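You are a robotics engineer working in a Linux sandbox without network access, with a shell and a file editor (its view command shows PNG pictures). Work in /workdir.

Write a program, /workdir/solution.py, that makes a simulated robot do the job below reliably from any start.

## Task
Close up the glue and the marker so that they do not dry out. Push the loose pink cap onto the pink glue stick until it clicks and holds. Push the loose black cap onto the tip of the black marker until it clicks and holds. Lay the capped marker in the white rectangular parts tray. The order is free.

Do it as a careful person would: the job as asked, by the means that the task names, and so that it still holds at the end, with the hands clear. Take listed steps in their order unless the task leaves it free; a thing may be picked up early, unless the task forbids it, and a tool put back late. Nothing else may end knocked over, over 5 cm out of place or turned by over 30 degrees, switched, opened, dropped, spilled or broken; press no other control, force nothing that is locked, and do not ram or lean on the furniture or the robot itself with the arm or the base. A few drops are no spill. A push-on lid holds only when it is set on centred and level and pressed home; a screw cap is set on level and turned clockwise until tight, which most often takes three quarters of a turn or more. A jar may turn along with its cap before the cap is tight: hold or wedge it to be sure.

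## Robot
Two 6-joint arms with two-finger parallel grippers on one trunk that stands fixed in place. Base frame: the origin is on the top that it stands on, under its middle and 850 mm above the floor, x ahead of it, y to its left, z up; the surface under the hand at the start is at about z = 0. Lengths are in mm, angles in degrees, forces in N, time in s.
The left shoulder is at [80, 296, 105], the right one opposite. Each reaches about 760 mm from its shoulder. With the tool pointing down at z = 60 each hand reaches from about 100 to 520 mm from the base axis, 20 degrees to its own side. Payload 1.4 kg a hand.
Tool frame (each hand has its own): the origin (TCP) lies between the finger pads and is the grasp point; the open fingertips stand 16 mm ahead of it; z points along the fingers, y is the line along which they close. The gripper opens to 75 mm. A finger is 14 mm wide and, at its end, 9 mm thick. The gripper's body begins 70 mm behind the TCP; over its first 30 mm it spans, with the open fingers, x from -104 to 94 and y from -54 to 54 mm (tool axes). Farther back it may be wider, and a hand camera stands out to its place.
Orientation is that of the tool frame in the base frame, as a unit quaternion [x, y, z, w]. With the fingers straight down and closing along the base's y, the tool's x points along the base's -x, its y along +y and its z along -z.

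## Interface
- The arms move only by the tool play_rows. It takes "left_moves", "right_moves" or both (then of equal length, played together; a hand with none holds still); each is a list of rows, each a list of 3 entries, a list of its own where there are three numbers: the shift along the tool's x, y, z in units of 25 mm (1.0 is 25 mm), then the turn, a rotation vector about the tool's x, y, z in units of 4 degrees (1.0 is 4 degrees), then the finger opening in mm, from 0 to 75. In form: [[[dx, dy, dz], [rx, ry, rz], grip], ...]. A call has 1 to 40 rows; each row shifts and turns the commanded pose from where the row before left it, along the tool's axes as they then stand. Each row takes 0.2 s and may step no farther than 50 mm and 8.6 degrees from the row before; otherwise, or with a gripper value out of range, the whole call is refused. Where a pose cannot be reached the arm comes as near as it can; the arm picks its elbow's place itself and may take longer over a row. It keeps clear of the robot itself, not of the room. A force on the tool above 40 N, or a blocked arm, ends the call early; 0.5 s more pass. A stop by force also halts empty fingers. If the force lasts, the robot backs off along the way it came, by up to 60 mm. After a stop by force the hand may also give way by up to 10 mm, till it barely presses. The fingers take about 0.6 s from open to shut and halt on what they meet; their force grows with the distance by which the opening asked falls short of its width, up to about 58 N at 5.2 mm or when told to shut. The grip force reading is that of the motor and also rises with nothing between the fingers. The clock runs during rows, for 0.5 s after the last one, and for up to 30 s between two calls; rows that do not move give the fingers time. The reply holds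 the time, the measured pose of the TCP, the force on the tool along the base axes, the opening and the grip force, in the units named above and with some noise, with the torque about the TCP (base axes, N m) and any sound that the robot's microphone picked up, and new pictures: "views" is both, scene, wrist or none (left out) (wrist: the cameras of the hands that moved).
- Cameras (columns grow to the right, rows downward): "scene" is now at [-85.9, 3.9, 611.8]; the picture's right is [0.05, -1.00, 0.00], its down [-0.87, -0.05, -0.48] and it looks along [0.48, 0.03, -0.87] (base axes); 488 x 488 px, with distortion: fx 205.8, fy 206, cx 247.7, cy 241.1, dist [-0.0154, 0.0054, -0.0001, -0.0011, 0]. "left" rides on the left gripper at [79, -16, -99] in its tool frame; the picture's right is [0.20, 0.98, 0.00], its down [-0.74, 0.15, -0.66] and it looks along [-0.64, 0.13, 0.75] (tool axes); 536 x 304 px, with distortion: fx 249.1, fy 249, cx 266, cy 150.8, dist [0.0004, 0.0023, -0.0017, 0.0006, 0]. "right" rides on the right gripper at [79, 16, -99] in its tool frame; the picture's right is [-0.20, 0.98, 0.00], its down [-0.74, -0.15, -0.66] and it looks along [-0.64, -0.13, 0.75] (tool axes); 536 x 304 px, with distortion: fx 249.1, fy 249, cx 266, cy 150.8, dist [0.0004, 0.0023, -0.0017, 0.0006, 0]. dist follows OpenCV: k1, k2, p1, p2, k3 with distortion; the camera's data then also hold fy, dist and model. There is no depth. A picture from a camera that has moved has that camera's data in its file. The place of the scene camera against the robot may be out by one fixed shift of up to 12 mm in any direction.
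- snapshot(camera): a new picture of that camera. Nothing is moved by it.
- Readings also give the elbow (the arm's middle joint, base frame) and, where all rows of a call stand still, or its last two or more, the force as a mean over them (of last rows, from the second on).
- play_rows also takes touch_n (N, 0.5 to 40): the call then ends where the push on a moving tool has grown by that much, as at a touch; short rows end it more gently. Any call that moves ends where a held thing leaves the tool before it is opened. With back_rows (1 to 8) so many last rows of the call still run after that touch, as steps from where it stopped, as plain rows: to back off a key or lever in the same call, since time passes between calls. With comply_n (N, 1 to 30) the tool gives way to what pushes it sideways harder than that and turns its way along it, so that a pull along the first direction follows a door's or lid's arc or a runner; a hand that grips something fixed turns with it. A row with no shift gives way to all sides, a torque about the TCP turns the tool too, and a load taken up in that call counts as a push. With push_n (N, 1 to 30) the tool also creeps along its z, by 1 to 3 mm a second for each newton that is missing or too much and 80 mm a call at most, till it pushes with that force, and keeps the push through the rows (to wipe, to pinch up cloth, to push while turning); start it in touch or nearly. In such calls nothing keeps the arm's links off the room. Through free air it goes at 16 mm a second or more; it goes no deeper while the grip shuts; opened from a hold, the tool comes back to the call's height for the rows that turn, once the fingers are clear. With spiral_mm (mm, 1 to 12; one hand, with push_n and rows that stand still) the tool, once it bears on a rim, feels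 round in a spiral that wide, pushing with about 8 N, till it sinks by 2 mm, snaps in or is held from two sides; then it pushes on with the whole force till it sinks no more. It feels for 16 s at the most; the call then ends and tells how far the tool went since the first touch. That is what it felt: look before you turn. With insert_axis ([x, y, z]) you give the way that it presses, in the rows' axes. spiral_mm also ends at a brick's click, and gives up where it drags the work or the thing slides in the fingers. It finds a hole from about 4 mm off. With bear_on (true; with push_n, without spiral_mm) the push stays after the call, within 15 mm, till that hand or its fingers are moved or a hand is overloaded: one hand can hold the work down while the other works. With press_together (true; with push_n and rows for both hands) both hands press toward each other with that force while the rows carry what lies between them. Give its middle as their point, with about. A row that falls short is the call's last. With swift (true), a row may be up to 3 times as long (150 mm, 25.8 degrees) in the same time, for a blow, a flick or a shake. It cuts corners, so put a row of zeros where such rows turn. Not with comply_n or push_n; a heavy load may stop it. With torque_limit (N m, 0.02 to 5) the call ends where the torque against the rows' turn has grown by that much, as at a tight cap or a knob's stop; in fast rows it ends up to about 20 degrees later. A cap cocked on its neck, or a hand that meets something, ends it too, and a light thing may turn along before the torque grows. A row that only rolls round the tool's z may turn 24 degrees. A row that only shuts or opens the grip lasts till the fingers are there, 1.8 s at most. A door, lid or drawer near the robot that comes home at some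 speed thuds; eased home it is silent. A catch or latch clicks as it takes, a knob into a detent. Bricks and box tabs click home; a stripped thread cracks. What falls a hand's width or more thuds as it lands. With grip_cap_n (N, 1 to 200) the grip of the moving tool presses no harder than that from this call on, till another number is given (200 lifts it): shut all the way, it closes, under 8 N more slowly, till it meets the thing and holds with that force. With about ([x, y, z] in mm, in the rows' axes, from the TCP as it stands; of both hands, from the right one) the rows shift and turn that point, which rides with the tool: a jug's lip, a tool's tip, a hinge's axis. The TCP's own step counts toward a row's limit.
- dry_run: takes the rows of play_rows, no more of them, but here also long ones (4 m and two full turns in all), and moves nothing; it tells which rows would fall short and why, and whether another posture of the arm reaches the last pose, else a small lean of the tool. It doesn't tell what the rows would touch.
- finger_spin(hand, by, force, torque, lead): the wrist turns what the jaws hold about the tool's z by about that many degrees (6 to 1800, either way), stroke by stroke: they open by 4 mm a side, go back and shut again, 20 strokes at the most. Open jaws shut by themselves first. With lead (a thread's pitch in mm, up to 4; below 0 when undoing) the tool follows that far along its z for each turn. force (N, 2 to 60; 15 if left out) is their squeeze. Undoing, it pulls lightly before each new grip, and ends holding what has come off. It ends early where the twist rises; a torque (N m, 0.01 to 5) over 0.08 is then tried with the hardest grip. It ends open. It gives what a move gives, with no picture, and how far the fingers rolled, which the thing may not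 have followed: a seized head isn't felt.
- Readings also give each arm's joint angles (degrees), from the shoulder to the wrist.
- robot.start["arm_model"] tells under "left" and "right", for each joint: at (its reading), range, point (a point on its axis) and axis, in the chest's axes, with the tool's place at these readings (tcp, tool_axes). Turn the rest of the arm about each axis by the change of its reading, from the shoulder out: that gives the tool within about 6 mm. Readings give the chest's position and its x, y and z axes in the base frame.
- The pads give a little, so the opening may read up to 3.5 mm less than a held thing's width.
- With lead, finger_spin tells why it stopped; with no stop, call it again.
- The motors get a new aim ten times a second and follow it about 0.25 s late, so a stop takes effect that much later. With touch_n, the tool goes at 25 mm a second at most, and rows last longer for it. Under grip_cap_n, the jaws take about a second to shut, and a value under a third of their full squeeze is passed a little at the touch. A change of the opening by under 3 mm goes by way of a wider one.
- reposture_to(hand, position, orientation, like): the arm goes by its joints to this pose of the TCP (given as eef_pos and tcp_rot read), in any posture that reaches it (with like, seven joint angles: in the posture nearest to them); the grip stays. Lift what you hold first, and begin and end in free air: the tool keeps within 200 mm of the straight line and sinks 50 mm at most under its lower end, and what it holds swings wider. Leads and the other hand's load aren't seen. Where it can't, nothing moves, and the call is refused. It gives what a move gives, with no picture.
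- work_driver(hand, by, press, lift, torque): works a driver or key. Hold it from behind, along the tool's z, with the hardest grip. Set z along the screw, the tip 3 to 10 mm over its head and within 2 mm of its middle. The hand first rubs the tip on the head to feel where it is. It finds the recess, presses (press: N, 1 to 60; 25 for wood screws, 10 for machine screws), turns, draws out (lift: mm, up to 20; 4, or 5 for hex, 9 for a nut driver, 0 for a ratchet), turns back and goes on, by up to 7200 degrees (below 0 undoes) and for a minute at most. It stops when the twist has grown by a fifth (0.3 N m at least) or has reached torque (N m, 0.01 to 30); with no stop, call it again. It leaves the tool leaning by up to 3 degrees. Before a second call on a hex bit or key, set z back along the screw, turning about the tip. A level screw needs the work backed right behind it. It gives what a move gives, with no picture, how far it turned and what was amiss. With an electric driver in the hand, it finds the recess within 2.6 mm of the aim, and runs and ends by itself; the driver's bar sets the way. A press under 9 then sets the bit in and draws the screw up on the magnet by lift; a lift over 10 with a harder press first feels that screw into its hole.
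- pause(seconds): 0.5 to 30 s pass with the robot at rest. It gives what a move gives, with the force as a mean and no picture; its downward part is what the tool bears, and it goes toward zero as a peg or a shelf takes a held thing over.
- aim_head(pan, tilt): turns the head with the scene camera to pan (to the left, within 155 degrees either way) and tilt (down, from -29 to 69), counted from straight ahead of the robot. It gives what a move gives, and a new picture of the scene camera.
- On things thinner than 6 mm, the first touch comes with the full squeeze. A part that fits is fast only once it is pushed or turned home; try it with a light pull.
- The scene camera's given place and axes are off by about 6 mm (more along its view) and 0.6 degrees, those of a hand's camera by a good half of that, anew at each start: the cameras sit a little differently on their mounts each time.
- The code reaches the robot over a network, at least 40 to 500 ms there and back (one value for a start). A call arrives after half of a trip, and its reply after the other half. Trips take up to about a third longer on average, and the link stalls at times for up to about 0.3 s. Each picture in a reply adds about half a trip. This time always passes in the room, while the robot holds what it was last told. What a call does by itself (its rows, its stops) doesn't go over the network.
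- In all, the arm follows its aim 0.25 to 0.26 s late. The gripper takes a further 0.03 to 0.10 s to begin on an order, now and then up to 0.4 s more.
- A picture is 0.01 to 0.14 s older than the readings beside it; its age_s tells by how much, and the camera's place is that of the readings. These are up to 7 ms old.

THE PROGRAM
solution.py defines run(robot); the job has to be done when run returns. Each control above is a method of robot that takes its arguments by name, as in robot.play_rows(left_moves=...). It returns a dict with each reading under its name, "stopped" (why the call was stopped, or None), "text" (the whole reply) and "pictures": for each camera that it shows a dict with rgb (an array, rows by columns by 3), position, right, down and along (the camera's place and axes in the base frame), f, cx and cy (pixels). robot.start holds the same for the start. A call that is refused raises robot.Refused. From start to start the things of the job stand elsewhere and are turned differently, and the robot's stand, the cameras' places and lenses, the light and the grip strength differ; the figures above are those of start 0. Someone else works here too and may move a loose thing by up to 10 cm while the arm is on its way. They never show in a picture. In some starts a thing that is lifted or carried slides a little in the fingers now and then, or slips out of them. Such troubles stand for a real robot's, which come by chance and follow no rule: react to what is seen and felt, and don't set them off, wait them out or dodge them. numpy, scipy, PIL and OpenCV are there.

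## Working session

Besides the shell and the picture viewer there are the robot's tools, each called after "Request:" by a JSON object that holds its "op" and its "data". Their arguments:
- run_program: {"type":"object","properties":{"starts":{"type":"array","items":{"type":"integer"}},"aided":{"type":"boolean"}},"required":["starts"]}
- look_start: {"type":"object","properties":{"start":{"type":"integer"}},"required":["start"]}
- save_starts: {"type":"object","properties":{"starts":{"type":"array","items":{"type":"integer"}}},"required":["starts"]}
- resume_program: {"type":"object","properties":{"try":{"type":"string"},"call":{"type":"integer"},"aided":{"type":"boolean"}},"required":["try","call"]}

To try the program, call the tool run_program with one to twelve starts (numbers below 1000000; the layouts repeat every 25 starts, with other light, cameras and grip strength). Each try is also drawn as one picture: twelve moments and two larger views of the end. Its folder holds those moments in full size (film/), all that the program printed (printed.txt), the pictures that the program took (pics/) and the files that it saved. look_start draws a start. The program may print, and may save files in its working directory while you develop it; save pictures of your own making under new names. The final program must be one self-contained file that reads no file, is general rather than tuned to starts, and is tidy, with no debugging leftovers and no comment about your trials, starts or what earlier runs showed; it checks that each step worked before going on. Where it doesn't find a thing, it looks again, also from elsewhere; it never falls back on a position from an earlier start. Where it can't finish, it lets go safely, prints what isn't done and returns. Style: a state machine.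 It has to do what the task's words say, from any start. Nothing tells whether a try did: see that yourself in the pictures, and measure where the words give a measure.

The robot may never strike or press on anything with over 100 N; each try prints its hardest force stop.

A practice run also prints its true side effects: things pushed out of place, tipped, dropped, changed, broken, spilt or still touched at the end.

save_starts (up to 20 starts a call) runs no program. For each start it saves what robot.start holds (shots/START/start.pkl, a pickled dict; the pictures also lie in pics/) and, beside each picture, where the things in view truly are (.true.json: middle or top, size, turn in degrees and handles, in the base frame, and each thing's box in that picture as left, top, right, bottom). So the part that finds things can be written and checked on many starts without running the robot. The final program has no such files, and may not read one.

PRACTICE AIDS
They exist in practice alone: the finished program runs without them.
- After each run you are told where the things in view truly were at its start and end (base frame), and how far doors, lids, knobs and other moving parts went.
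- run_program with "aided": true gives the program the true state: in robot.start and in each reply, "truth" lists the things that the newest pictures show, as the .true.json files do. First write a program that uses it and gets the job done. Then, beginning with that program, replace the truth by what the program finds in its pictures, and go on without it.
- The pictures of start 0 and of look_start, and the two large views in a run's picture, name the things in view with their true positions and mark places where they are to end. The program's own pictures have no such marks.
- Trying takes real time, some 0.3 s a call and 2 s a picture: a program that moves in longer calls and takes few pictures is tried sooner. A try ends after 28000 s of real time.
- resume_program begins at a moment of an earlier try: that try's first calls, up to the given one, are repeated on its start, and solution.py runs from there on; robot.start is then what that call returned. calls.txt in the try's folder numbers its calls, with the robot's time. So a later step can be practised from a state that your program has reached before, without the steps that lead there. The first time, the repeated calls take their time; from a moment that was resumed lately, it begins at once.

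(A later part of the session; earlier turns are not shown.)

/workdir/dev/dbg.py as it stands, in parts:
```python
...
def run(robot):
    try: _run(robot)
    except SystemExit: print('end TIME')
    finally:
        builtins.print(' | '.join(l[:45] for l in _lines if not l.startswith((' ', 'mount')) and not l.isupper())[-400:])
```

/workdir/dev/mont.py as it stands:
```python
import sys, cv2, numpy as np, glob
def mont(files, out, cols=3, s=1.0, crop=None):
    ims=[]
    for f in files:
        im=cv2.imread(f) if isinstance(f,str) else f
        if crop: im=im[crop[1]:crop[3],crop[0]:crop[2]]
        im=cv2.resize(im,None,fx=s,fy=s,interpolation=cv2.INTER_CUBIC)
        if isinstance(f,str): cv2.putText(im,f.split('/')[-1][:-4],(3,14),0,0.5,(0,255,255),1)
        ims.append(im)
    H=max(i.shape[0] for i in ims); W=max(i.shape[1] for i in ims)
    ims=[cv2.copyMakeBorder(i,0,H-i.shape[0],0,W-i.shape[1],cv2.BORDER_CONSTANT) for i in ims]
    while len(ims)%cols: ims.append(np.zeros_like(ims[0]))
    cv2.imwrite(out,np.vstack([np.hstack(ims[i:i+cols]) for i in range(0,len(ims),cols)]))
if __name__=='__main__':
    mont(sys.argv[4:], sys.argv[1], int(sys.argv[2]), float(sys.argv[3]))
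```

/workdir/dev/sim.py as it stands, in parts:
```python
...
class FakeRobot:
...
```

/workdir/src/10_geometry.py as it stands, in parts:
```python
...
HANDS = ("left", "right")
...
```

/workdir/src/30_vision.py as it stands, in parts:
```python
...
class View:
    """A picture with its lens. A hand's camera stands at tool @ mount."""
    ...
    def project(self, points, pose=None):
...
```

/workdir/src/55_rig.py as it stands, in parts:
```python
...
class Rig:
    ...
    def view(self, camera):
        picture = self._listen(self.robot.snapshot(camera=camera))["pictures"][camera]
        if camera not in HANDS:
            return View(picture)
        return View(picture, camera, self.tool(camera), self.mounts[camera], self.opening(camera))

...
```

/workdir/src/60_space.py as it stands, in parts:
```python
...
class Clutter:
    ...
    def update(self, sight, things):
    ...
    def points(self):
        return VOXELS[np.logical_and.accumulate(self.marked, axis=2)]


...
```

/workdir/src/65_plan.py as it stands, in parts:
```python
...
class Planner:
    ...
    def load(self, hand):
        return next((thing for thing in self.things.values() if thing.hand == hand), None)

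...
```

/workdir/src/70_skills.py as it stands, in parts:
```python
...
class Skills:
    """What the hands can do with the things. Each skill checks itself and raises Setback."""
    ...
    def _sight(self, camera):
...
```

```bash
cd /workdir; cat src/60_space.py src/65_plan.py
```

```text
# ---------------------------------------------------------------- free space
# A margin of 1 is ample room; at 0 there is none.

AMPLE_ANGLE, AMPLE_GAP = 14.0, 25.0  # to a joint's limit, to an obstacle
VOXELS = np.stack(np.meshgrid(np.arange(100, 621, 8.0), np.arange(-520, 521, 8.0),
                              np.arange(4, 160, 10.0), indexing="ij"), -1)
# Points on the robot's pole and on the plates that its arms stand on.
STAND = np.array([(-5 - 0.21 * z, 0, z) + np.interp(z, (60, 140), (56, 26)) * heading(angle)
                  for z in range(0, 520, 12) for angle in range(0, 360, 20)]
                 + [(x, side * y, 8) for x in range(20, 91, 14) for y in range(200, 401, 14)
                    for side in SIDE.values()])
SPHERE = np.array([np.sqrt(1 - z * z) * heading(137.5 * i) + z * Z
                   for i, z in enumerate(np.linspace(-0.98, 0.98, 60))])


class Clutter:
    """Where other things may stand: as high as their outlines in the head's pictures allow.

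    Red parts lie flat and the green pallet is low; what is blue or dark may be tall.
    """

    def __init__(self):
        self.marked = np.zeros(VOXELS.shape[:3], bool)

    def update(self, sight, things):
        red, green, blue = np.moveaxis(sight.view.even, -1, 0)
        dark = sight.view.even.max(2) < 0.3
        tall = np.select([red > 1.6 * green + 0.1, green > 1.4 * blue + 0.1,
                          dark | (blue > 1.4 * red + 0.1)], [8.0, 58.0, 160.0]).astype(np.float32)
        tall = cv2.morphologyEx(tall * (1 - sight.hidden), cv2.MORPH_CLOSE, np.ones((21, 21)))
        pixels = sight.view.project(VOXELS)
        seen = sight.shows(pixels)
        self.marked[seen] = (sample(tall, pixels) > VOXELS[..., 2])[seen]
        for thing in things:
            self.marked[thing.distance(VOXELS[:, :, 0]) < 28] = False

    def points(self):
        return VOXELS[np.logical_and.accumulate(self.marked, axis=2)]


def nearest(tree, points, limit=50):
    """For each set of points, the least distance to those of a tree, up to a limit."""
    return tree.query(points, distance_upper_bound=limit)[0].min(-1).clip(None, limit)


def narrowed(margin, judge):
    """The margins, lowered by a costlier judge of those that still leave room."""
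    live = np.flatnonzero(margin > 0)
    if len(live):
        margin[live] = np.minimum(margin[live], judge(live))
    return margin


class Space:
    """The room that one arm has. points ride on its tool; those marked low may near the table.

    failures are the tool poses at which a step went wrong before.
    """

    def __init__(self, chain, points, low, obstacles, failures=()):
        self.chain, self.points, self.low, self.tree = chain, points, low, cKDTree(obstacles)
        self.failures = failures

    def clearance(self, angles):
        """The least gap between the arm and anything else, for each set of joint angles."""
        points = carry(self.chain.pose(angles), self.points)
        to_base = np.maximum(norm((points - self.chain.base)[..., :2]) - 55, points[..., 2] - 160)
        return np.min([nearest(self.tree, points), points[:, ~self.low, 2].min(1), to_base.min(1),
                       nearest(self.tree, self.chain.spine(angles)[:, 5:], 100) - LINK,
                       self.chain.outreach(angles)], axis=0)

    def reach(self, *stages):
        """The margin to the joints' limits over some stages, each a stack of poses."""
        return np.min([self.chain.solve(poses)[1] for poses in stages], axis=0) / AMPLE_ANGLE

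    def narrow(self, margin, *stages):
        """The margins, lowered by the reach, the clearance and the failures at these stages."""
        margin = np.minimum(margin, self.reach(*stages))
        for poses in stages:
            narrowed(margin, lambda i: self.clearance(self.chain.solve(poses[i])[0]) / AMPLE_GAP)
        for failure in self.failures:
            apart = carry(np.array(stages), 150 * np.eye(3)) - carry(failure, 150 * np.eye(3))
            margin -= 0.4 * np.exp(-(apart ** 2).sum((2, 3)).min(0) / 100 ** 2)
        return margin


class Pair:
    """The room that the two arms leave each other, and each other's cameras."""

    def __init__(self, rig, openings):
        self.chains, self.eyes = rig.chains, {hand: rig.mounts[hand][:3, 3] for hand in HANDS}
        self.trees = {hand: cKDTree(hand_points(hand, openings[hand])) for hand in HANDS}

    def _gap(self, hand, poses, points, limit=50):
        return nearest(self.trees[hand], carry(inverse(poses[hand]), points), limit)

    def clearance(self, poses):
        spines = {hand: chain.spine(chain.solve(poses[hand])[0])
                  for hand, chain in self.chains.items()}
        gaps = [self._gap("right", poses, carry(poses["left"], self.trees["left"].data)),
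                norm(spines["left"][:, None] - spines["right"][:, :, None]).min((1, 2)) - 2 * LINK]
        gaps += [self._gap(hand, poses, spines[OTHER[hand]], 100) - LINK for hand in HANDS]
        return np.min(gaps, axis=0)

    def sight(self, poses, target, axis):
        """The margin by which both cameras see a point on an axis, from above and two sides."""
        rays = {hand: carry(poses[hand], self.eyes[hand]) - target for hand in HANDS}
        sides = [unit(across(ray, axis)) for ray in rays.values()]
        margins = [norm(np.cross(*sides)) / 0.4 - 1]
        for hand, ray in rays.items():
            way = target[..., None, :] + np.linspace(0.15, 1, 16)[:, None] * ray[:, None]
            margins += [unit(ray)[:, 2] / 0.33, self._gap(OTHER[hand], poses, way) / 8 - 0.5]
        return np.min(margins, axis=0)


# ---------------------------------------------------------------- planning

RANDOM = np.random.default_rng(0)
ENOUGH = 0.3  # the least margin of a plan that is carried out
SLACK = 22.0  # how much wider than a thing the fingers open
BERTH = 8.0  # the extra room that is left round the glue stick, which topples easily

# Where a hand waits: out of the way, and with a load where that would fall on bare table.
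PARK = {hand: frame(attitude(10 * SIDE[hand], 35), (220, 330 * SIDE[hand], 190)) for hand in HANDS}
HOLD = {"left": frame(attitude(20, 3), (255, 375, 90)),
        "right": frame(attitude(40, 25), (195, -140, 170))}

# Poses on the way to a grasp, in the frame of the tool at the grasp.
NEAR, BACK, LOOK = offset((0, 0, -35)), offset((0, 0, -70)), offset((35, 0, -110))

# Where along its axis a thing is gripped, and the slant (least, best, most) that its working end
# then has: the angle from the fingers' direction toward the hand's camera.
Grip = collections.namedtuple("Grip", "station sense slants")
GRIPS = {GLUE_CAP: Grip(25, -1, (18, 27, 44)), MARKER_CAP: Grip(25, -1, (18, 30, 70)),
         MARKER: Grip(76, 1, (62, 84, 104)), CLOSED_MARKER: Grip(64, 1, (-180, 105, 180)),
         GLUE: Grip(42, 1, (84, 95, 115)), CLOSED_GLUE: Grip(91, -1, (18, 27, 44))}
STANDABLE = (-50, 60)  # the slants with which a thing can be stood on its working end

# A cap, its body and the two as one. Along the body, the cap's mouth passes the neck's end at
# gate, if it is no more than play off centre, and is home at seat.
Closure = collections.namedtuple("Closure", "cap body closed gate seat play")
GLUE_CLOSURE = Closure(GLUE_CAP, GLUE, CLOSED_GLUE, 87.6, 66.5, 1.2)
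MARKER_CLOSURE = Closure(MARKER_CAP, MARKER, CLOSED_MARKER, 108.2, 93.0, 0.8)
STAND_OFF = 44.0  # between a cap's mouth and its body's tip, before they have been measured

Plan = collections.namedtuple("Plan", "margin pose")


def search(rate, *spans, count=900, rounds=5):
    """The best-rated point within the spans and its rating, by sampling ever closer round it."""
    low, high = np.transpose(spans)
    points = RANDOM.uniform(low, high, (count, len(spans)))
    for step in range(rounds):
        merit = rate(*points.T)
        best = points[np.argsort(-merit)[:8]]
        scatter = RANDOM.normal(size=(min(count // 3, 400), len(spans))) * (high - low) / 10
        points = np.vstack([best, best[RANDOM.integers(8, size=len(scatter))]
                            + scatter * 0.6 ** step]).clip(low, high)
    return merit.max(), best[:1].T


def slant(thing, tool):
    end = GRIPS[thing.shape].sense * thing.axis
    return np.degrees(np.arctan2(dot(end, tool[..., :3, 0]), dot(end, tool[..., :3, 2])))


def misgrip(load):
    """By how many degrees a load's slant lies beyond what is usable; below 0 if it is within."""
    least, _, most = GRIPS[load.shape].slants
    return np.abs(slant(load, np.eye(4)) - (least + most) / 2) - (most - least) / 2


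class Planner:
    """Chooses poses and ways that leave the arms ample room among the things as last seen."""

    def __init__(self, rig, things, clutter):
        self.rig, self.things, self.clutter = rig, things, clutter
        self.goals = {}  # where each hand was last sent
        self.failures = {hand: [] for hand in HANDS}
        self.homes = {}  # where the things that have a place of their own are set down

    def note_failure(self):
        """Have later plans shun the poses to which the hands were last sent."""
        while self.goals:
            hand, goal = self.goals.popitem()
            self.failures[hand].append(goal)

    def load(self, hand):
        return next((thing for thing in self.things.values() if thing.hand == hand), None)

    def on_table(self):
        return [thing for thing in self.things.values() if not thing.hand]

    def rest(self, hand):
        return (HOLD if self.load(hand) else PARK)[hand]

    def _load_points(self, hand):
        load = self.load(hand)
        return load.surface() if load else np.zeros((0, 3))

    def arm(self, hand, pose):
        """The spine of an arm, and points on its hand and load, with its tool at pose."""
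        chain, opening = self.rig.chains[hand], self.rig.grip[hand] or self.rig.opening(hand)
        points = np.vstack([hand_points(hand, opening), self._load_points(hand)])
        return chain.spine(chain.solve(pose)[0][0]), carry(pose, points)

    def _obstacles(self, skip=None, arms=()):
        """Points on all that is about, but for one shape; arms holds pairs of hand and pose."""
        parts = [STAND, self.clutter.points()]
        for thing in self.on_table():
            if thing.shape is not skip:
                parts.append(thing.surface())
                if thing.shape in (GLUE, CLOSED_GLUE):
                    parts.append((thing.surface()[:, None] + BERTH * SPHERE[::5]).reshape(-1, 3))
        for spine, points in itertools.starmap(self.arm, arms):
            parts += [points, (spine[:, None] + LINK * SPHERE).reshape(-1, 3)]
        return np.vstack(parts)

    def _work_space(self, hand, opening, extra, skip=None, alone=True):
        """For work near the table; alone, with the other arm at rest."""
        points = np.vstack([hand_points(hand, opening), extra])
        low = (points[:, 2] > -12) | (np.arange(len(points)) >= len(points) - len(extra))
        arms = [(OTHER[hand], self.rest(OTHER[hand]))] if alone else []
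        obstacles = self._obstacles(skip, arms)
        return Space(self.rig.chains[hand], points, low, obstacles, self.failures[hand])

    def route(self, hand, goal):
        """The poses of a way to goal, bent round what is in between; None if there is none."""
        chain, other, self.goals[hand] = self.rig.chains[hand], OTHER[hand], goal
        obstacles = self._obstacles(arms=[(other, self.rig.tool(other))])
        own = self.arm(hand, np.eye(4))[1]
        space = Space(chain, own, np.zeros(len(own), bool), obstacles)
        ends = chain.solve([self.rig.command[hand], goal])[0]
        share = np.linspace(0, 1, 20)[:, None]
        first, last = space.clearance(ends)
        wanted = np.minimum(first + 200 * share, last + 200 * (1 - share)).clip(None, 38)[:, 0]

        def way(*bends, share=share):
            bend = np.sin(np.pi * share).clip(0) ** 0.8 * np.transpose(bends)[:, None]
            return (ends[0] + share * (ends[1] - ends[0]) + bend).clip(*(chain.range + (1, -1)).T)

        def gaps(*bends):
            return space.clearance(way(*bends).reshape(-1, 6)).reshape(-1, len(share))

        def rate(*bends):
            lack = (wanted - gaps(*bends)).clip(0)
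            heights = chain.pose(way(*bends).reshape(-1, 6))[:, 2, 3].reshape(lack.shape)
            rise = (heights.max(1) - heights[:, [0, -1]].max(1)) * bool(self.load(hand))
            return -lack.max(1) - lack.mean(1) - norm(np.transpose(bends)) / 8 - rise / 12

        bends = np.zeros((6, 1))
        if rate(*bends) < -6:
            bends = max((rate(*bends)[0], bends), search(rate, *[(-35, 35)] * 6, count=90),
                        key=lambda found: found[0])[1]
        if gaps(*bends).min() < min(6, first - 2):
            return None
        count = int((np.abs(ends[1] - ends[0]) + 2 * np.abs(bends[:, 0])).max() / 3.5) + 2
        poses = chain.pose(way(*bends, share=np.linspace(0, 1, count)[:, None])[0])
        return [*poses[1:-1], goal]

    def _grasping(self, shape, hand, usable=True):
        """A function that gives the grasps of a thing at some yaws and pitches, with margins.

        A usable grasp is one to work with or, where a lying thing offers none, one to stand it
        up with. Any other only has to let the thing be laid down: it may slide along and lean.
        """
        station, _, (least, best, most) = GRIPS[shape]
        sight_line = np.outer(np.linspace(0.3, 1, 6), self.rig.mounts[hand][:3, 3])
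        space = self._work_space(hand, 2 * shape.radius + SLACK, sight_line, skip=shape)

        def grasps(thing, yaw, pitch, slide=0.0, lean=0.0):
            if thing.upright:
                rot, depth = attitude(yaw, pitch), 8
                place = thing.middle * (1, 1, 0) + station * Z
            else:
                yaw = bearing(thing.axis) + 180 * (yaw > 0)
                rot = about(thing.axis, lean) @ attitude(yaw, pitch)
                raised = (shape.radius + SLACK / 2 + 3) * np.abs(rot[..., 2, 1])
                depth = (19 - pitch / 18 - shape.radius + raised) / np.cos(np.radians(pitch))
                middle = shape.barrel / 2
                place = thing.point(station if usable else middle + slide * (middle - 10))
            poses = frame(rot, place - times(depth, rot[..., 2]))
            found = slant(thing, poses)
            if not usable:
                fits, cost = True, np.abs(pitch - (28 if thing.upright else 5)) / 150
                cost += slide ** 2 / 8 + np.abs(lean) / 60
            elif most < STANDABLE[1] and not thing.upright:
                spare = np.minimum(found - STANDABLE[0], STANDABLE[1] - found)
                fits, cost = spare > 0, (5 - spare).clip(0) / 50
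            else:
                fits, cost = (least < found) & (found < most), np.abs(found - best) / 150
            margin = np.where(fits, 1.0, -9.0)
            return space.narrow(margin, poses, poses @ NEAR, poses @ LOOK) - cost, poses
        return grasps

    def grasp(self, thing, hand, usable=True):
        grasps = self._grasping(thing.shape, hand, usable)
        spans = [(-180, 180), (-32, 46)] + [(-1, 1), (-18, 18)] * (not usable)
        margin, best = search(lambda *p: grasps(thing, *p)[0], *spans, count=450 * len(spans))
        return Plan(margin, grasps(thing, *best)[1][0])

    def viewing(self, hand, point, outward, reach):
        """A tool pose at which the hand's camera faces a point from a side and a distance."""
        eye = self.rig.mounts[hand][:3, 3]
        aim = eye - reach * unit(eye)
        space = self._work_space(hand, 75, np.outer(np.linspace(0.3, 1, 6), eye))

        def viewings(yaw, pitch, lean):
            poses = pinned(attitude(yaw, pitch, lean), aim, point)
            rays = unit(carry(poses, eye) - point)
            tips = carry(poses, space.points)[..., 2].min(1)
            margins = [rays @ outward / 0.3 - 1.4, rays[:, 2] / 0.2 - 1.5, tips / 12 - 1]
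            margin = space.narrow(np.min(margins, axis=0).clip(None, 1), poses, poses @ BACK)
            return margin - np.abs(lean) / 300, poses

        margin, best = search(lambda *p: viewings(*p)[0], (-180, 180), (-20, 40), (-30, 30),
                              count=2000)
        return Plan(margin, viewings(*best)[1][0])

    def setting(self, hand, taker=None):
        """A tool pose that sets the hand's load on the table, where the taker can grasp it.

        The load is stood up if that can be done, or else laid down. It may be let go at an
        incline from which it sinks onto its foot or its side.
        """
        load = self.load(hand)
        shape = load.shape
        space = self._work_space(hand, 2 * shape.radius + SLACK, load.surface())
        grasps = taker and self._grasping(shape, taker)
        steady = 0.62 * np.degrees(np.arctan(2 * shape.radius / shape.length))
        home, leash = (self.homes[shape], 100) if shape in self.homes else ((290, 40, 0), 1200)

        def settings(upright, x, y, yaw, incline, *grasp):
            place = times(x, X) + times(y, Y)
            if upright:
                tilt = incline * steady / 45
                thing = Thing(shape, frame(about(Z, yaw), place))
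                lift = shape.radius * np.abs(np.sin(np.radians(tilt)))
                released = Thing(shape, thing.pose @ frame(about(Y, tilt), times(lift, Z)))
            else:
                thing = lying(shape, place + shape.radius * Z, yaw)
                lift = shape.length / 2 * np.abs(np.sin(np.radians(incline)))
                released = lying(shape, thing.middle + times(lift, Z), yaw, incline)
            poses = released.pose @ inverse(load.pose)
            sunk = (-carry(poses, space.points[space.low])[..., 2].min(1)).clip(0)
            poses = shifted(poses, times(sunk, Z))
            taken = taker and not (upright and shape is GLUE)
            margin = grasps(thing, *grasp)[0] if taken else np.ones(len(x))
            margin = space.narrow(margin, poses, poses @ NEAR, poses @ LOOK)
            crowding = (140 - nearest(space.tree, place[:, None], 140)) / 150
            cost = crowding + norm(place - home) / leash + (incline / 85) ** 2
            return margin - cost, poses, cost

        for upright in (False,) if shape in (MARKER, CLOSED_MARKER) else (True, False):
            _, best = search(lambda *p: settings(upright, *p)[0], (150, 420), (-250, 260),
                             (-180, 180), (-45, 45), (-180, 180), (-32, 46), count=8000)
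            merit, poses, cost = settings(upright, *best)
            if merit + cost > 1.5 * ENOUGH:
                break
        return Plan((merit + cost)[0], poses[0])

    def laying(self, hand):
        """A tool pose that holds the hand's load just over the floor of the tray."""
        load, tray = self.load(hand), self.things[TRAY]
        radius, half = load.shape.radius, load.shape.length / 2
        space = self._work_space(hand, 2 * radius + SLACK / 2, np.zeros((0, 3)))

        def layings(x, y, yaw, incline, roll, drop):
            height = Tray.FLOOR + radius + drop + half * np.abs(np.sin(np.radians(incline)))
            thing = lying(load.shape, np.column_stack([x, y, height]), yaw, incline)
            poses = tray.pose @ thing.pose @ frame(about(Z, roll), 0 * Z) @ inverse(load.pose)
            spare = Tray.spare(thing)
            tips = carry(poses, space.points[space.low])[..., 2].min(1) - Tray.FLOOR
            margin = np.minimum(spare / 10, tips + 0.5).clip(None, 1)
            margin = space.narrow(margin, poses, poses @ NEAR, poses @ LOOK)
            return margin - (height - Tray.FLOOR - radius) / 60, poses

        margin, best = search(lambda *p: layings(*p)[0], (-5, 5), (-15, 15), (-180, 180),
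                              (-20, 20), (-40, 40), (3, 14), count=6000, rounds=7)
        return Plan(margin, layings(*best)[1][0])

    def reaches_stick(self, hand):
        """Whether a hand could put the pink cap on the stick where that stands."""
        mouth = about(Y, 30) @ Z
        cap = Thing(GLUE_CAP, axis_frame(-mouth, 8 * Z + GRIPS[GLUE_CAP].station * mouth, Y), hand)
        planner = Planner(self.rig, {**self.things, GLUE_CAP: cap}, self.clutter)
        return planner.meeting(GLUE_CLOSURE, count=5000, rounds=5).margin > ENOUGH

    def meeting(self, closure, count=20000, rounds=9):
        """Tool poses at which the cap stands off the tip of its body, seen by both cameras.

        A body that is held comes to meet the cap. One that stands is watched by the free hand.
        """
        cap, body = self.things[closure.cap], self.things[closure.body]
        hand, other, tip = cap.hand, OTHER[cap.hand], body.shape.length
        openings = {hand: 2 * cap.shape.radius, other: 2 * body.shape.radius if body.hand else 75}
        pair = Pair(self.rig, openings)
        spaces = {
            hand: self._work_space(hand, openings[hand] + SLACK, cap.surface(), body.shape, False),
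            other: self._work_space(other, openings[other], self._load_points(other), None, False)}
        eye, least_gap = self.rig.mounts[other][:3, 3], AMPLE_GAP * (0.5 if body.hand else 1.3)

        def held(x, y, z, yaw, incline, roll):
            poses = (lying(body.shape, np.column_stack([x, y, z]), yaw, incline).pose
                     @ frame(about(Z, roll), 0 * Z))
            under = carry(poses, [tip / 2 * Z, (tip + STAND_OFF) * Z]) * (1, 1, 0) + 50 * Z
            crowding = (170 - nearest(spaces[other].tree, under[:, :, None], 170).mean(1)) / 350
            return poses, poses @ inverse(body.pose), z / 800 + crowding

        def standing(yaw, pitch, lean, reach, dip):
            rot = attitude(yaw, pitch, lean)
            aim = eye - times(reach, about(Y, dip) @ unit(eye))
            return body.pose, frame(rot, body.point(tip) - dot(rot, aim[:, None])), reach / 500

        def meetings(roll, *where):
            place, other_poses, cost = (held if body.hand else standing)(*where)
            far, seated = ({other: other_poses,
                            hand: place @ frame(about(Z, roll), height * Z) @ inverse(cap.pose)}
                           for height in (tip + STAND_OFF, closure.seat))
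            target = np.broadcast_to(carry(place, closure.seat * Z), (len(roll), 3))
            axis = np.broadcast_to(place[..., :3, 2], target.shape)
            margin = np.minimum(spaces[other].reach(other_poses), 1)
            margin = np.minimum(margin, spaces[hand].reach(far[hand], seated[hand]))

            def some(poses, i):
                return {side: poses[side][i] for side in HANDS}

            narrowed(margin, lambda i: pair.sight(some(seated, i), target[i], axis[i]))
            narrowed(margin, lambda i: pair.clearance(some(far, i)) / AMPLE_GAP - 0.4)
            narrowed(margin, lambda i: pair.clearance(some(seated, i)) / least_gap)
            margin = spaces[other].narrow(margin, other_poses)
            margin = spaces[hand].narrow(margin, far[hand], seated[hand], seated[hand] @ BACK)
            return margin - cost, far, cost

        spans = ([(220, 420), (-130, 220), (70, 200), (-180, 180), (-40, 50), (-100, 100)]
                 if body.hand else [(-130, 130), (10, 48), (-25, 25), (160, 300), (-12, 12)])
        _, best = search(lambda *p: meetings(*p)[0], (-180, 180), *spans,
                         count=count, rounds=rounds)
        merit, far, cost = meetings(*best)
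        return Plan((merit + cost)[0], {side: far[side][0] for side in HANDS})
```

```bash
cd /workdir; sed -n 62,100p src/70_skills.py; ls runs/036_start92/pics | head -80; cat dev/sim.py
```

```text
                merit += 0.15 * (thing.upright != (shape in (MARKER, CLOSED_MARKER)))
                merit += 0.1 * bool(known and known.matches(thing))
                merit -= 0.15 * sum(map(thing.matches, self.misses))
                strayed = norm(thing.middle - self.last_places.get(shape, thing.middle))
                found.append((merit - np.interp(strayed, (200, 550), (0, 0.35)), thing))
        return found

    def _settle(self, candidates, shapes):
        """Give each shape its likeliest place that no other has. Returns their merits."""
        merits = {}
        for shape in shapes:
            self.things.pop(shape, None)
        for merit, thing in sorted(candidates, key=lambda entry: -entry[0]):
            if merit > 0.35 and thing.shape not in self.things and not self._taken(thing):
                self.things[thing.shape], merits[thing.shape] = thing, merit
        return merits

    def _taken(self, thing):
        return any(other.distance(thing.surface()).min() < -3 or other.distance(thing.middle) < 8
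                   for other in self.planner.on_table() if TRAY not in (other.shape, thing.shape))

    def survey(self, shapes):
        """Find things from the head. While one is in doubt, move the arms and look again."""
        candidates = []
        for cameras, poses in LOOKOUTS:
            for hand, pose in poses.items():
                if poses is PEERING or not self.planner.load(hand):
                    self.travel(hand, pose)
            for camera in cameras:
                sight = self._sight(camera)
                for shape in shapes:
                    candidates += self._candidates(sight, shape)
                merits = self._settle(candidates, shapes)
                unsure = [shape for shape in shapes if merits.get(shape, 0) < SURE]
                if camera == "scene":
                    self.planner.clutter.update(sight, self.planner.on_table())
            if not unsure:
                break
        if not self.misses and not unsure:
000_left.json
000_left.png
000_right.json
000_right.png
000_scene.json
000_scene.png
002_left.json
002_left.png
003_right.json
003_right.png
005_left.json
005_left.png
006_right.json
006_right.png
009_scene.json
009_scene.png
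012_left.json
012_left.png
015_left.json
015_left.png
019_scene.json
019_scene.png
022_left.json
022_left.png
025_left.json
025_left.png
029_left.json
029_left.png
035_left.json
035_left.png
040_right.json
040_right.png
044_right.json
044_right.png
048_right.json
048_right.png
053_right.json
053_right.png
061_scene.json
061_scene.png
062_scene.json
062_scene.png
065_scene.json
065_scene.png
068_left.json
068_left.png
071_left.json
071_left.png
075_left.json
075_left.png
081_left.json
081_left.png
084_scene.json
084_scene.png
from tools import *
class FakeRobot:
    def __init__(s,start): s.start=start
NAMES={GLUE:'glue stick',GLUE_CAP:'glue cap',MARKER:'marker',MARKER_CAP:'marker cap',TRAY:'puzzle tray'}
def setpose(rig,h,T,op=None):
    rig.reply=dict(rig.reply); rig.reply[h+'_eef_pos']=T[:3,3]; rig.reply[h+'_tcp_rot']=Rotation.from_matrix(T[:3,:3]).as_quat(); rig.command[h]=T
    if op is not None: rig.reply[h+'_opening']=op
def world(k):
    s=pickle.load(open(f'/workdir/shots/{k}/start.pkl','rb')); rig=Rig(FakeRobot(s))
    for h in HANDS: rig.mounts[h]=mkview(s,h).mount
    T={x['name']:x for x in json.load(open(f'/workdir/shots/{k}/pics/000_scene.true.json'))['things']}
    m=np.array(T['marker']['centre']); things={MARKER:lying(MARKER,m,90.)}
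    things[MARKER_CAP]=Thing(MARKER_CAP,offset((m+(30,62,0))*(1,1,0))); things[GLUE_CAP]=Thing(GLUE_CAP,offset((m+(-20,-269,0))*(1,1,0)))
    things[GLUE]=Thing(GLUE,offset(np.array(T['glue stick']['centre'])*(1,1,0)))
    P=Planner(rig,things,Clutter()); v=View(s['pictures']['scene'])
    arms=[P.arm(h,rig.tool(h)) for h in HANDS]
    hid=np.any([v.covered(a,LINK+15)|v.covered(b,14) for a,b in arms],axis=0)|v.covered(STAND,18)
    S=Sight(v,hid); things[TRAY]=S.find(TRAY)[0][1]; P.clutter.update(S,things.values())
    return rig,things,P,S,T
```

View /workdir/runs/036_start92/film.png

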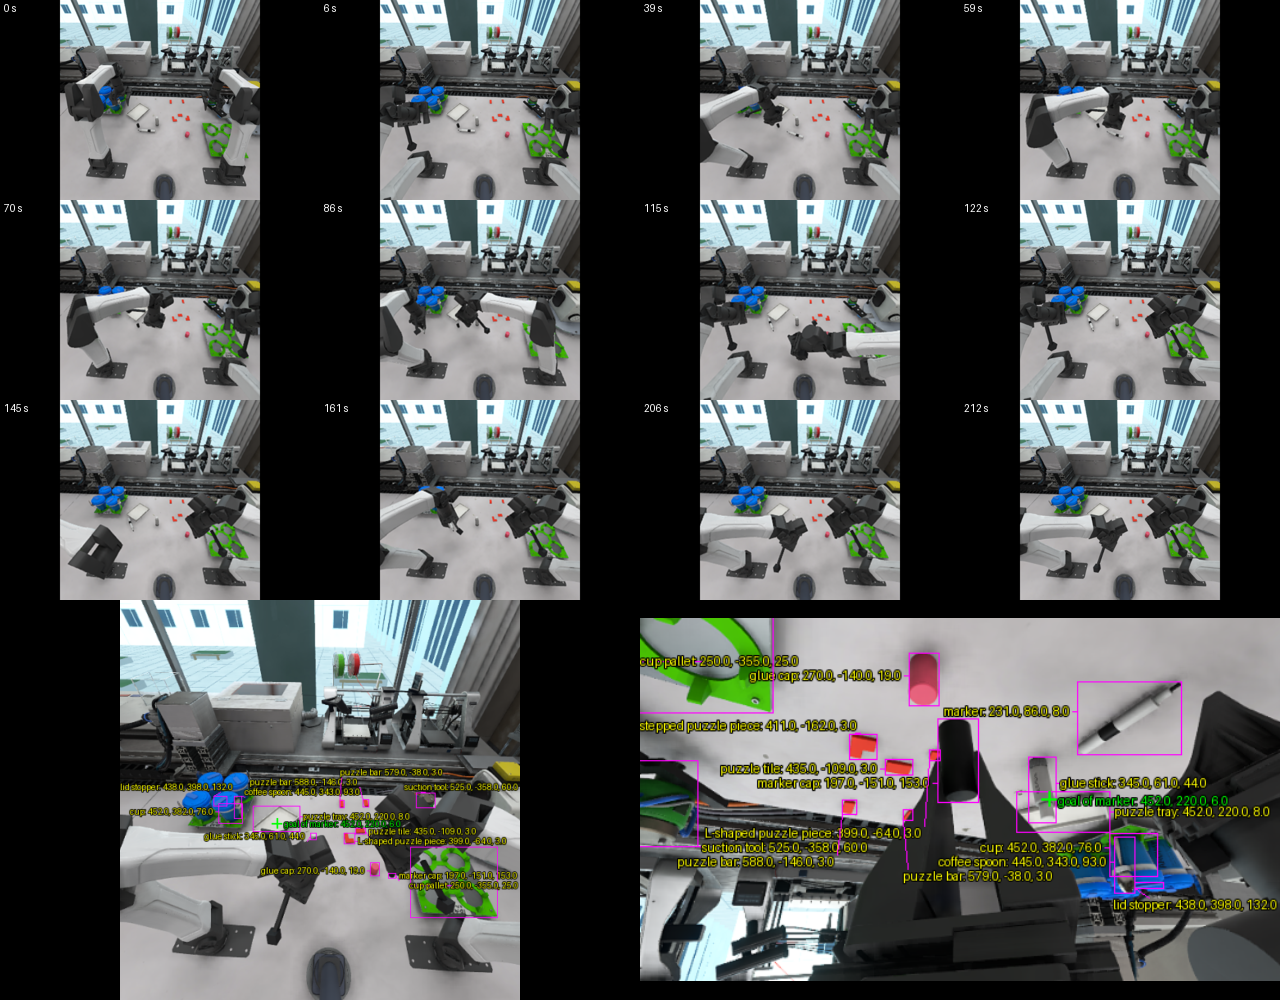

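```bash
cd /workdir/dev; cat tools.py | head -60; cat lg.py; cat ../runs/036_start92/calls.txt | sed -n 55,90p | cut -c1-150; cat ../runs/036_start92/pics/065_scene.json | head -40
```

```text
import sys, glob, pickle, json, time
sys.path.insert(0, '/workdir/dev')
from mont import mont
src = ''.join(open(f).read() for f in sorted(glob.glob('/workdir/src/*.py')))
exec(compile(src, 'sol', 'exec'))
np.set_printoptions(precision=2, suppress=True, linewidth=170)
def tool_of(r, h): return frame(Rotation.from_quat(r[h+'_tcp_rot']).as_matrix(), r[h+'_eef_pos'])
def mkview(r, h, mount=None): return View(r['pictures'][h], h, tool_of(r, h), mount, r[h+'_opening'])
def truth(r, name):
    for th in r.get('truth', []):
        if th['name'] == name: return th
def drawfit(F, v, s=3, size=None, gamma=0.8):
    view = F.views[v]; allp = []
    for (vv, t), (points, edges, normals, w) in F.found.items():
        if vv != v or not len(points): continue
        px = view.project(carry(F.placed[t].pose, points), F._eye(F.tools, v))
        good = (np.abs(((px-edges)*normals).sum(1)) < 1.1) & (w > .2)
        allp += list(zip(px, good))
    P = np.array([a[0] for a in allp]) if allp else np.array([[268, 152.]])
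    c = (P.min(0)+P.max(0))/2 if size != (536,304) else np.array([268,152.])
    wh = np.array(size if size else np.ptp(P, axis=0)+30).astype(int)
    o = np.round(c-wh/2).astype(int)
    im = cv2.copyMakeBorder((255*(view.rgb[..., ::-1]/255)**gamma).astype(np.uint8), 300, 300, 300, 300, 0)[o[1]+300:o[1]+300+wh[1], o[0]+300:o[0]+300+wh[0]]
    im = cv2.resize(im, None, fx=s, fy=s, interpolation=cv2.INTER_CUBIC)
    for p, g in allp:
        cv2.circle(im, tuple(int(round(a)) for a in (p-o+.5)*s-.5), 1, (0, 255, 0) if g else (255, 0, 0), -1)
    return im
SHAPES={s.name:s for s in (GLUE,GLUE_CAP,MARKER,MARKER_CAP,CLOSED_GLUE,CLOSED_MARKER,TRAY)}
def loadfit(f):
    d=pickle.load(open(f,'rb'))
    mk=lambda l:[Thing(SHAPES[n],p,h) for n,p,h in l]
    d['views']=[View(v,v['hand'],v['tool'],v['mount'],v['opening']) for v in d['views']]
    for k in ('things','out','others'): d[k]=mk(d[k])
    return d
def refit(d,**k): return Fit(d['views'],d['things'],k.get('doubt',d['doubt']),d['errors'],d['others'])
def zoom(view,centre,size,s=6,lo=None,hi=None):
    im=cv2.getRectSubPix(view.rgb,tuple(size),tuple(map(float,centre)))[...,::-1]
    lo=np.percentile(im,2) if lo is None else lo; hi=np.percentile(im,99.8) if hi is None else hi
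    return cv2.resize(((im-lo)/(hi-lo)*255).clip(0,255).astype(np.uint8),None,fx=s,fy=s,interpolation=cv2.INTER_CUBIC)
# python lg.py RUN_startS hand t0 t1
from tools import *
L=pickle.load(open(glob.glob(f'/workdir/runs/{sys.argv[1]}')[0]+'/log.pkl','rb')); h=sys.argv[2]
for r,c,hs in L:
    if float(sys.argv[3])<=r['time_s']<=float(sys.argv[4]) and h in hs:
        T=tool_of(r,h); print(r['time_s'],T[:3,3].round(1),'cmd-',(c[h][:3,3]-T[:3,3]).round(1),'F',r[h+'_wrist_force'],'op',r[h+'_opening'],'z',T[:3,2].round(2),r.get('heard',''))
55 163.7 s play_rows
56 164.5 s play_rows
57 164.6 s snapshot
58 166.1 s play_rows
59 166.9 s play_rows
60 167.7 s play_rows
61 167.8 s snapshot
62 168.9 s play_rows
63 169.7 s play_rows
64 170.7 s play_rows
65 172.7 s play_rows
66 172.7 s snapshot
67 205.9 s play_rows
68 212.2 s snapshot
{"position": [-64.5, 5.1, 638.1], "right": [0.0531, -0.9986, 0.0], "down": [-0.6856, -0.0364, -0.7271], "along": [0.726, 0.0386, -0.6866], "f": 250.5, "cx": 247.7, "cy": 241.1, "fy": 250.8, "dist": [-0.0154, 0.0054, -0.0001, -0.0011, 0], "model": "radial", "age_s": 0.025}
```

```bash
cd /workdir/dev; python - <<'E'
import cv2,numpy as np
ims=[cv2.imread(f'/workdir/runs/036_start92/pics/{n}_scene.png') for n in ('061','062','065')]
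cv2.imwrite('/tmp/a.png',np.hstack(ims))
E
```

```text
(no output)
```

View /tmp/a.png

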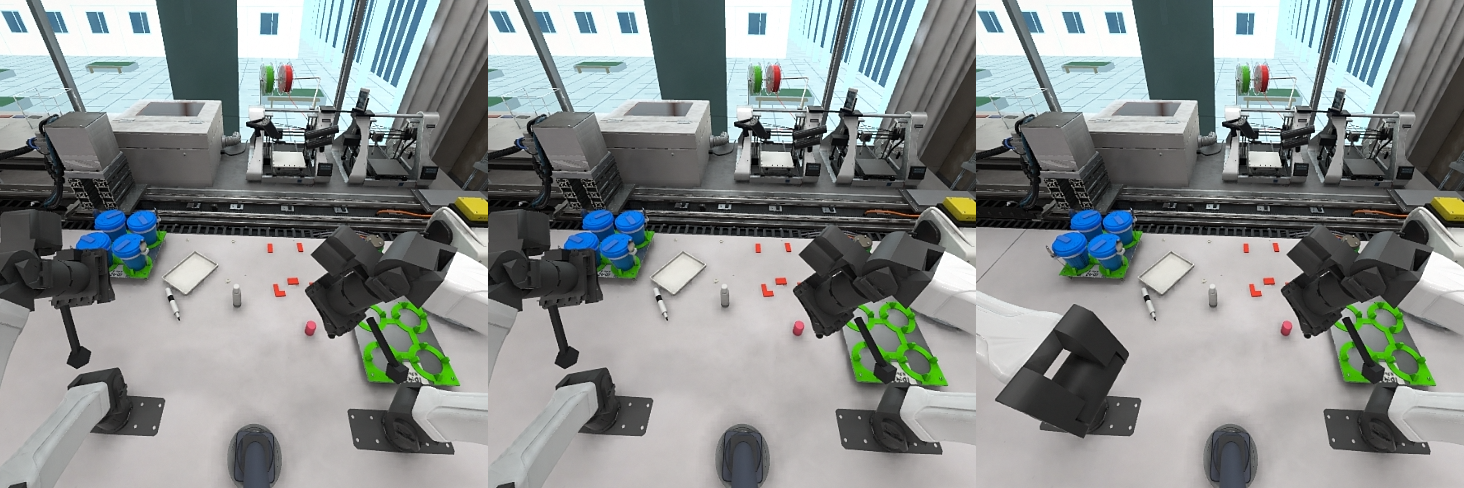

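```bash
cd /workdir/dev; cat > rp.py <<'E'
# replay helpers: rebuild the planner's state from a debug try
from tools import *
import sim, os
from PIL import Image
def pic(run,name):
    d=json.load(open(f'/workdir/runs/{run}/pics/{name}.json')); d['rgb']=np.array(Image.open(f'/workdir/runs/{run}/pics/{name}.png').convert('RGB')); return d
def skills(run):
    L=pickle.load(open(f'/workdir/runs/{run}/log.pkl','rb')); k=int(run.split('start')[1])
    s=pickle.load(open(f'/workdir/shots/{k}/start.pkl','rb'))
    S=Skills(sim.FakeRobot(s))
    for f in sorted(glob.glob(f'/workdir/runs/{run}/fit*.pkl')):
        for v in pickle.load(open(f,'rb'))['views']: S.rig.mounts[v['hand']]=v['mount']
        if all(m is not None for m in S.rig.mounts.values()): break
    return S,L
def at(S,L,t):
    r,c,_=[l for l in L if l[0]['time_s']<=t][-1]
    S.rig.reply=r; S.rig.command=dict(c)
    for h in HANDS: S.rig.grip[h]=r[h+'_opening']
def sight(S,run,name):
    S.rig.view=lambda c: View(pic(run,name))
    return S._sight('scene')
E
ls ../shots | tr '\n' ' '; grep -n "snapshot" ../runs/036_start92/calls.txt | tr '\n' ';'; sed -n 1,110p ../src/30_vision.py
```

```text
0 1 10 11 12 13 14 15 16 17 18 19 2 20 21 22 23 24 25 26 27 28 29 3 30 31 32 33 34 35 36 37 38 39 4 40 41 42 43 44 45 46 47 48 49 5 50 51 52 53 54 55 56 57 58 59 6 60 61 62 63 64 7 8 9 2:2 2.2 s snapshot;3:3 2.4 s snapshot;5:5 3.5 s snapshot;6:6 3.6 s snapshot;8:8 6.4 s snapshot;10:10 22.3 s snapshot;13:13 26.0 s snapshot;16:16 43.4 s snapshot;18:18 59.3 s snapshot;21:21 63.2 s snapshot;24:24 65.7 s snapshot;29:29 70.5 s snapshot;32:32 86.2 s snapshot;36:36 89.4 s snapshot;39:39 91.6 s snapshot;44:44 96.4 s snapshot;49:49 121.8 s snapshot;50:50 131.2 s snapshot;52:52 144.7 s snapshot;54:54 160.9 s snapshot;57:57 164.6 s snapshot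;61:61 167.8 s snapshot;66:66 172.7 s snapshot;68:68 212.2 s snapshot;# ---------------------------------------------------------------- cameras

# Edges of a finger as (x, distance out from its pad, z) in the tool frame.
FINGER = np.array([[5.42, 0.56, 16.85], [5.42, 2.96, 16.85], [5.97, 7.57, -11.17],
                   [6.66, 22.0, -47.2], [-7.66, 0.56, 18.46], [-59.2, 0.56, -55.0],
                   [7.0, 0.56, -65.0], [7.0, 25.0, -65.0], [-59.2, 12.0, -65.0],
                   [-7.66, 2.96, 18.46]])
FINGER_EDGES = ((0, 1, 0.5, 0.5, 1), (1, 2, 0.15, 0.9, 10), (2, 3, 0.08, 0.85, 14),
                (4, 0, 0.3, 0.7, 2), (5, 4, 0.45, 0.93, 14))

# For each look, the values of its layer of a picture that are surely not, and well may be, on it.
INSIDE = {PLAIN: (0.22, 0.42), DARK: (0.75, 0.5), GREY: (0.75, 0.5), PINK: (0.16, -0.05),
          LIGHT: (-0.35, -0.6)}


def finger_corners(opening, side):
    corners = FINGER.copy()
    corners[:, 1] = side * (opening / 2 + corners[:, 1])
    return corners


class View:
    """A picture with its lens. A hand's camera stands at tool @ mount."""

    def __init__(self, picture, hand=None, tool=None, mount=None, opening=None):
        self.rgb = np.asarray(picture["rgb"], np.float32)
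        self.size = np.array(self.rgb.shape[1::-1])
        self.focus = np.array([picture["f"], picture.get("fy", picture["f"])], float)
        self.centre = np.array([picture["cx"], picture["cy"]], float)
        self.dist = np.array(picture.get("dist", np.zeros(5)), float)
        u, _, vt = np.linalg.svd(np.column_stack([picture[k] for k in ("right", "down", "along")]))
        self.pose = frame(u @ vt, picture["position"])
        self.hand, self.tool, self.opening = hand, tool, opening
        if hand:
            self.mount = inverse(tool) @ self.pose if mount is None else mount
            self.pose = tool @ self.mount
        self.table = self._table_colour()
        self.even = self.rgb / self.table
        grey = self.even.mean(2)
        self.layers = {PLAIN: grey, DARK: grey, GREY: grey, LIGHT: -grey,
                       PINK: self.even[..., 1] - 0.7 * self.even[..., 0]}

    def _table_colour(self):
        """The commonest light, nearly grey colour."""
        pixels = self.rgb[::4, ::4].reshape(-1, 3)
        pixels = pixels[np.ptp(pixels, axis=1) < 0.3 * pixels.max(1)]
        level = pixels.mean(1)
        return np.median(pixels[level > 0.7 * np.percentile(level, 90)], axis=0) + 1.0

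    def project(self, points, pose=None):
        pose = self.pose if pose is None else pose
        seen = (np.asarray(points, float) - pose[:3, 3]) @ pose[:3, :3]
        x, y = np.moveaxis(seen[..., :2] / np.maximum(seen[..., 2:], 5.0), -1, 0).clip(-3, 3)
        k1, k2, p1, p2, k3 = self.dist
        r2 = x * x + y * y
        swell = 1 + r2 * (k1 + r2 * (k2 + r2 * k3))
        bent = np.stack([x * swell + 2 * p1 * x * y + p2 * (r2 + 2 * x * x),
                         y * swell + p1 * (r2 + 2 * y * y) + 2 * p2 * x * y], -1)
        return bent * self.focus + self.centre

    def inside(self, pixels, margin=3):
        return ((pixels > margin) & (pixels < self.size - 1 - margin)).all(-1)

    def normals(self, points, tangents, outward, pose=None):
        """Pixels of edge points, and the edge's outward normals in the picture."""
        pixels = self.project(points, pose)
        along = unit(self.project(points + 0.1 * tangents, pose) - pixels)
        normal = np.column_stack([along[:, 1], -along[:, 0]])
        out = self.project(points + 0.1 * outward, pose) - pixels
        return pixels, normal * np.where((normal * out).sum(1) < 0, -1, 1)[:, None]

    def covered(self, points, radius):
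        """Mask of the pixels that balls round the points cover."""
        mask = np.zeros(self.rgb.shape[:2], np.uint8)
        for (u, v), depth in zip(self.project(points), carry(inverse(self.pose), points)[:, 2]):
            if depth > 20:
                cv2.circle(mask, (int(u), int(v)), int(self.focus[0] * radius / depth + 1), 1, -1)
        return mask > 0


def sample(image, pixels):
    """Bilinear values of an image at an array of pixels."""
    flat = np.asarray(pixels, np.float32).reshape(-1, 2)
    padded = np.resize(flat, (len(flat) // 1024 + 1, 1024, 2))
    values = cv2.remap(image, padded, None, cv2.INTER_LINEAR, borderMode=cv2.BORDER_REPLICATE)
    return values.reshape((-1,) + image.shape[2:])[:len(flat)].reshape(
        pixels.shape[:-1] + image.shape[2:])


def find_edges(view, pixels, normals, looks, reach):
    """Offsets along the normals to the best edge within reach, and its contrast."""
    steps = np.arange(-reach - 3, reach + 3.01, 0.25)
    sideways = np.column_stack([normals[:, 1], -normals[:, 0]])
    line = pixels[:, None] + normals[:, None] * steps[:, None]
    profile = np.zeros(line.shape[:2])
    for look in np.unique(looks):
        for slide in (-1.0, 0.0, 1.0):
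            which = looks == look
            profile[which] += sample(view.layers[look],
                                     line[which] + slide * sideways[which, None]) / 3
    rise, steps = profile[:, 8:] - profile[:, :-8], steps[4:-4]
    strength = np.where((looks == PLAIN)[:, None], np.abs(rise), rise)
    peaks = np.zeros(strength.shape, bool)
    peaks[:, 1:-1] = (strength[:, 1:-1] >= strength[:, 2:]) & (strength[:, 1:-1] > strength[:, :-2])
    merit = np.sqrt(np.clip(strength, 0, 0.4)) * np.exp(-0.5 * (steps / reach) ** 2)
    best = np.argmax(merit * (peaks & (np.abs(steps) <= reach)), axis=1)
    rows = np.arange(len(best))
    contrast = strength[rows, best] * (best > 0)
    rise = rise * np.sign(rise[rows, best])[:, None]
    weight = np.clip(rise - 0.7 * contrast[:, None], 0, None)
```

Request:
{"op": "save_starts", "data": {"starts": [88,92,94]}}

```text
shots/88: start.pkl, pics/000_scene.true.json, pics/000_right.true.json, pics/000_left.true.json
shots/92: start.pkl, pics/000_scene.true.json, pics/000_right.true.json, pics/000_left.true.json
shots/94: start.pkl, pics/000_scene.true.json, pics/000_right.true.json, pics/000_left.true.json
```

```bash
cd /workdir/dev; cat > t70.py <<'E'
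from rp import *
run='036_start92'
S,L=skills(run); ims=[]
for t,name in ((6.4,'009_scene'),(43.4,'019_scene'),(121.8,'061_scene'),(144.7,'065_scene')):
    at(S,L,t); s=sight(S,run,name)
    S.planner.clutter.update(s,[])
    im=s.view.rgb.copy(); im[s.hidden>0]=im[s.hidden>0]*0.6+(100,0,100)
    P=S.planner.clutter.points(); 
    for p in s.view.project(P[P[:,2]<5]): im[int(np.clip(p[1],0,487)),int(np.clip(p[0],0,487))]=(255,255,0)
    top=np.logical_and.accumulate(S.planner.clutter.marked,axis=2).sum(2)*16
    top=cv2.resize(top[::-1,::-1].astype(np.uint8),(488,244),interpolation=cv2.INTER_NEAREST)
    ims.append(np.vstack([im[150:].astype(np.uint8),np.dstack([top]*3)]))
cv2.imwrite('/tmp/a.png',np.hstack(ims)[...,::-1])
E
python t70.py
```

```text
(no output)
```

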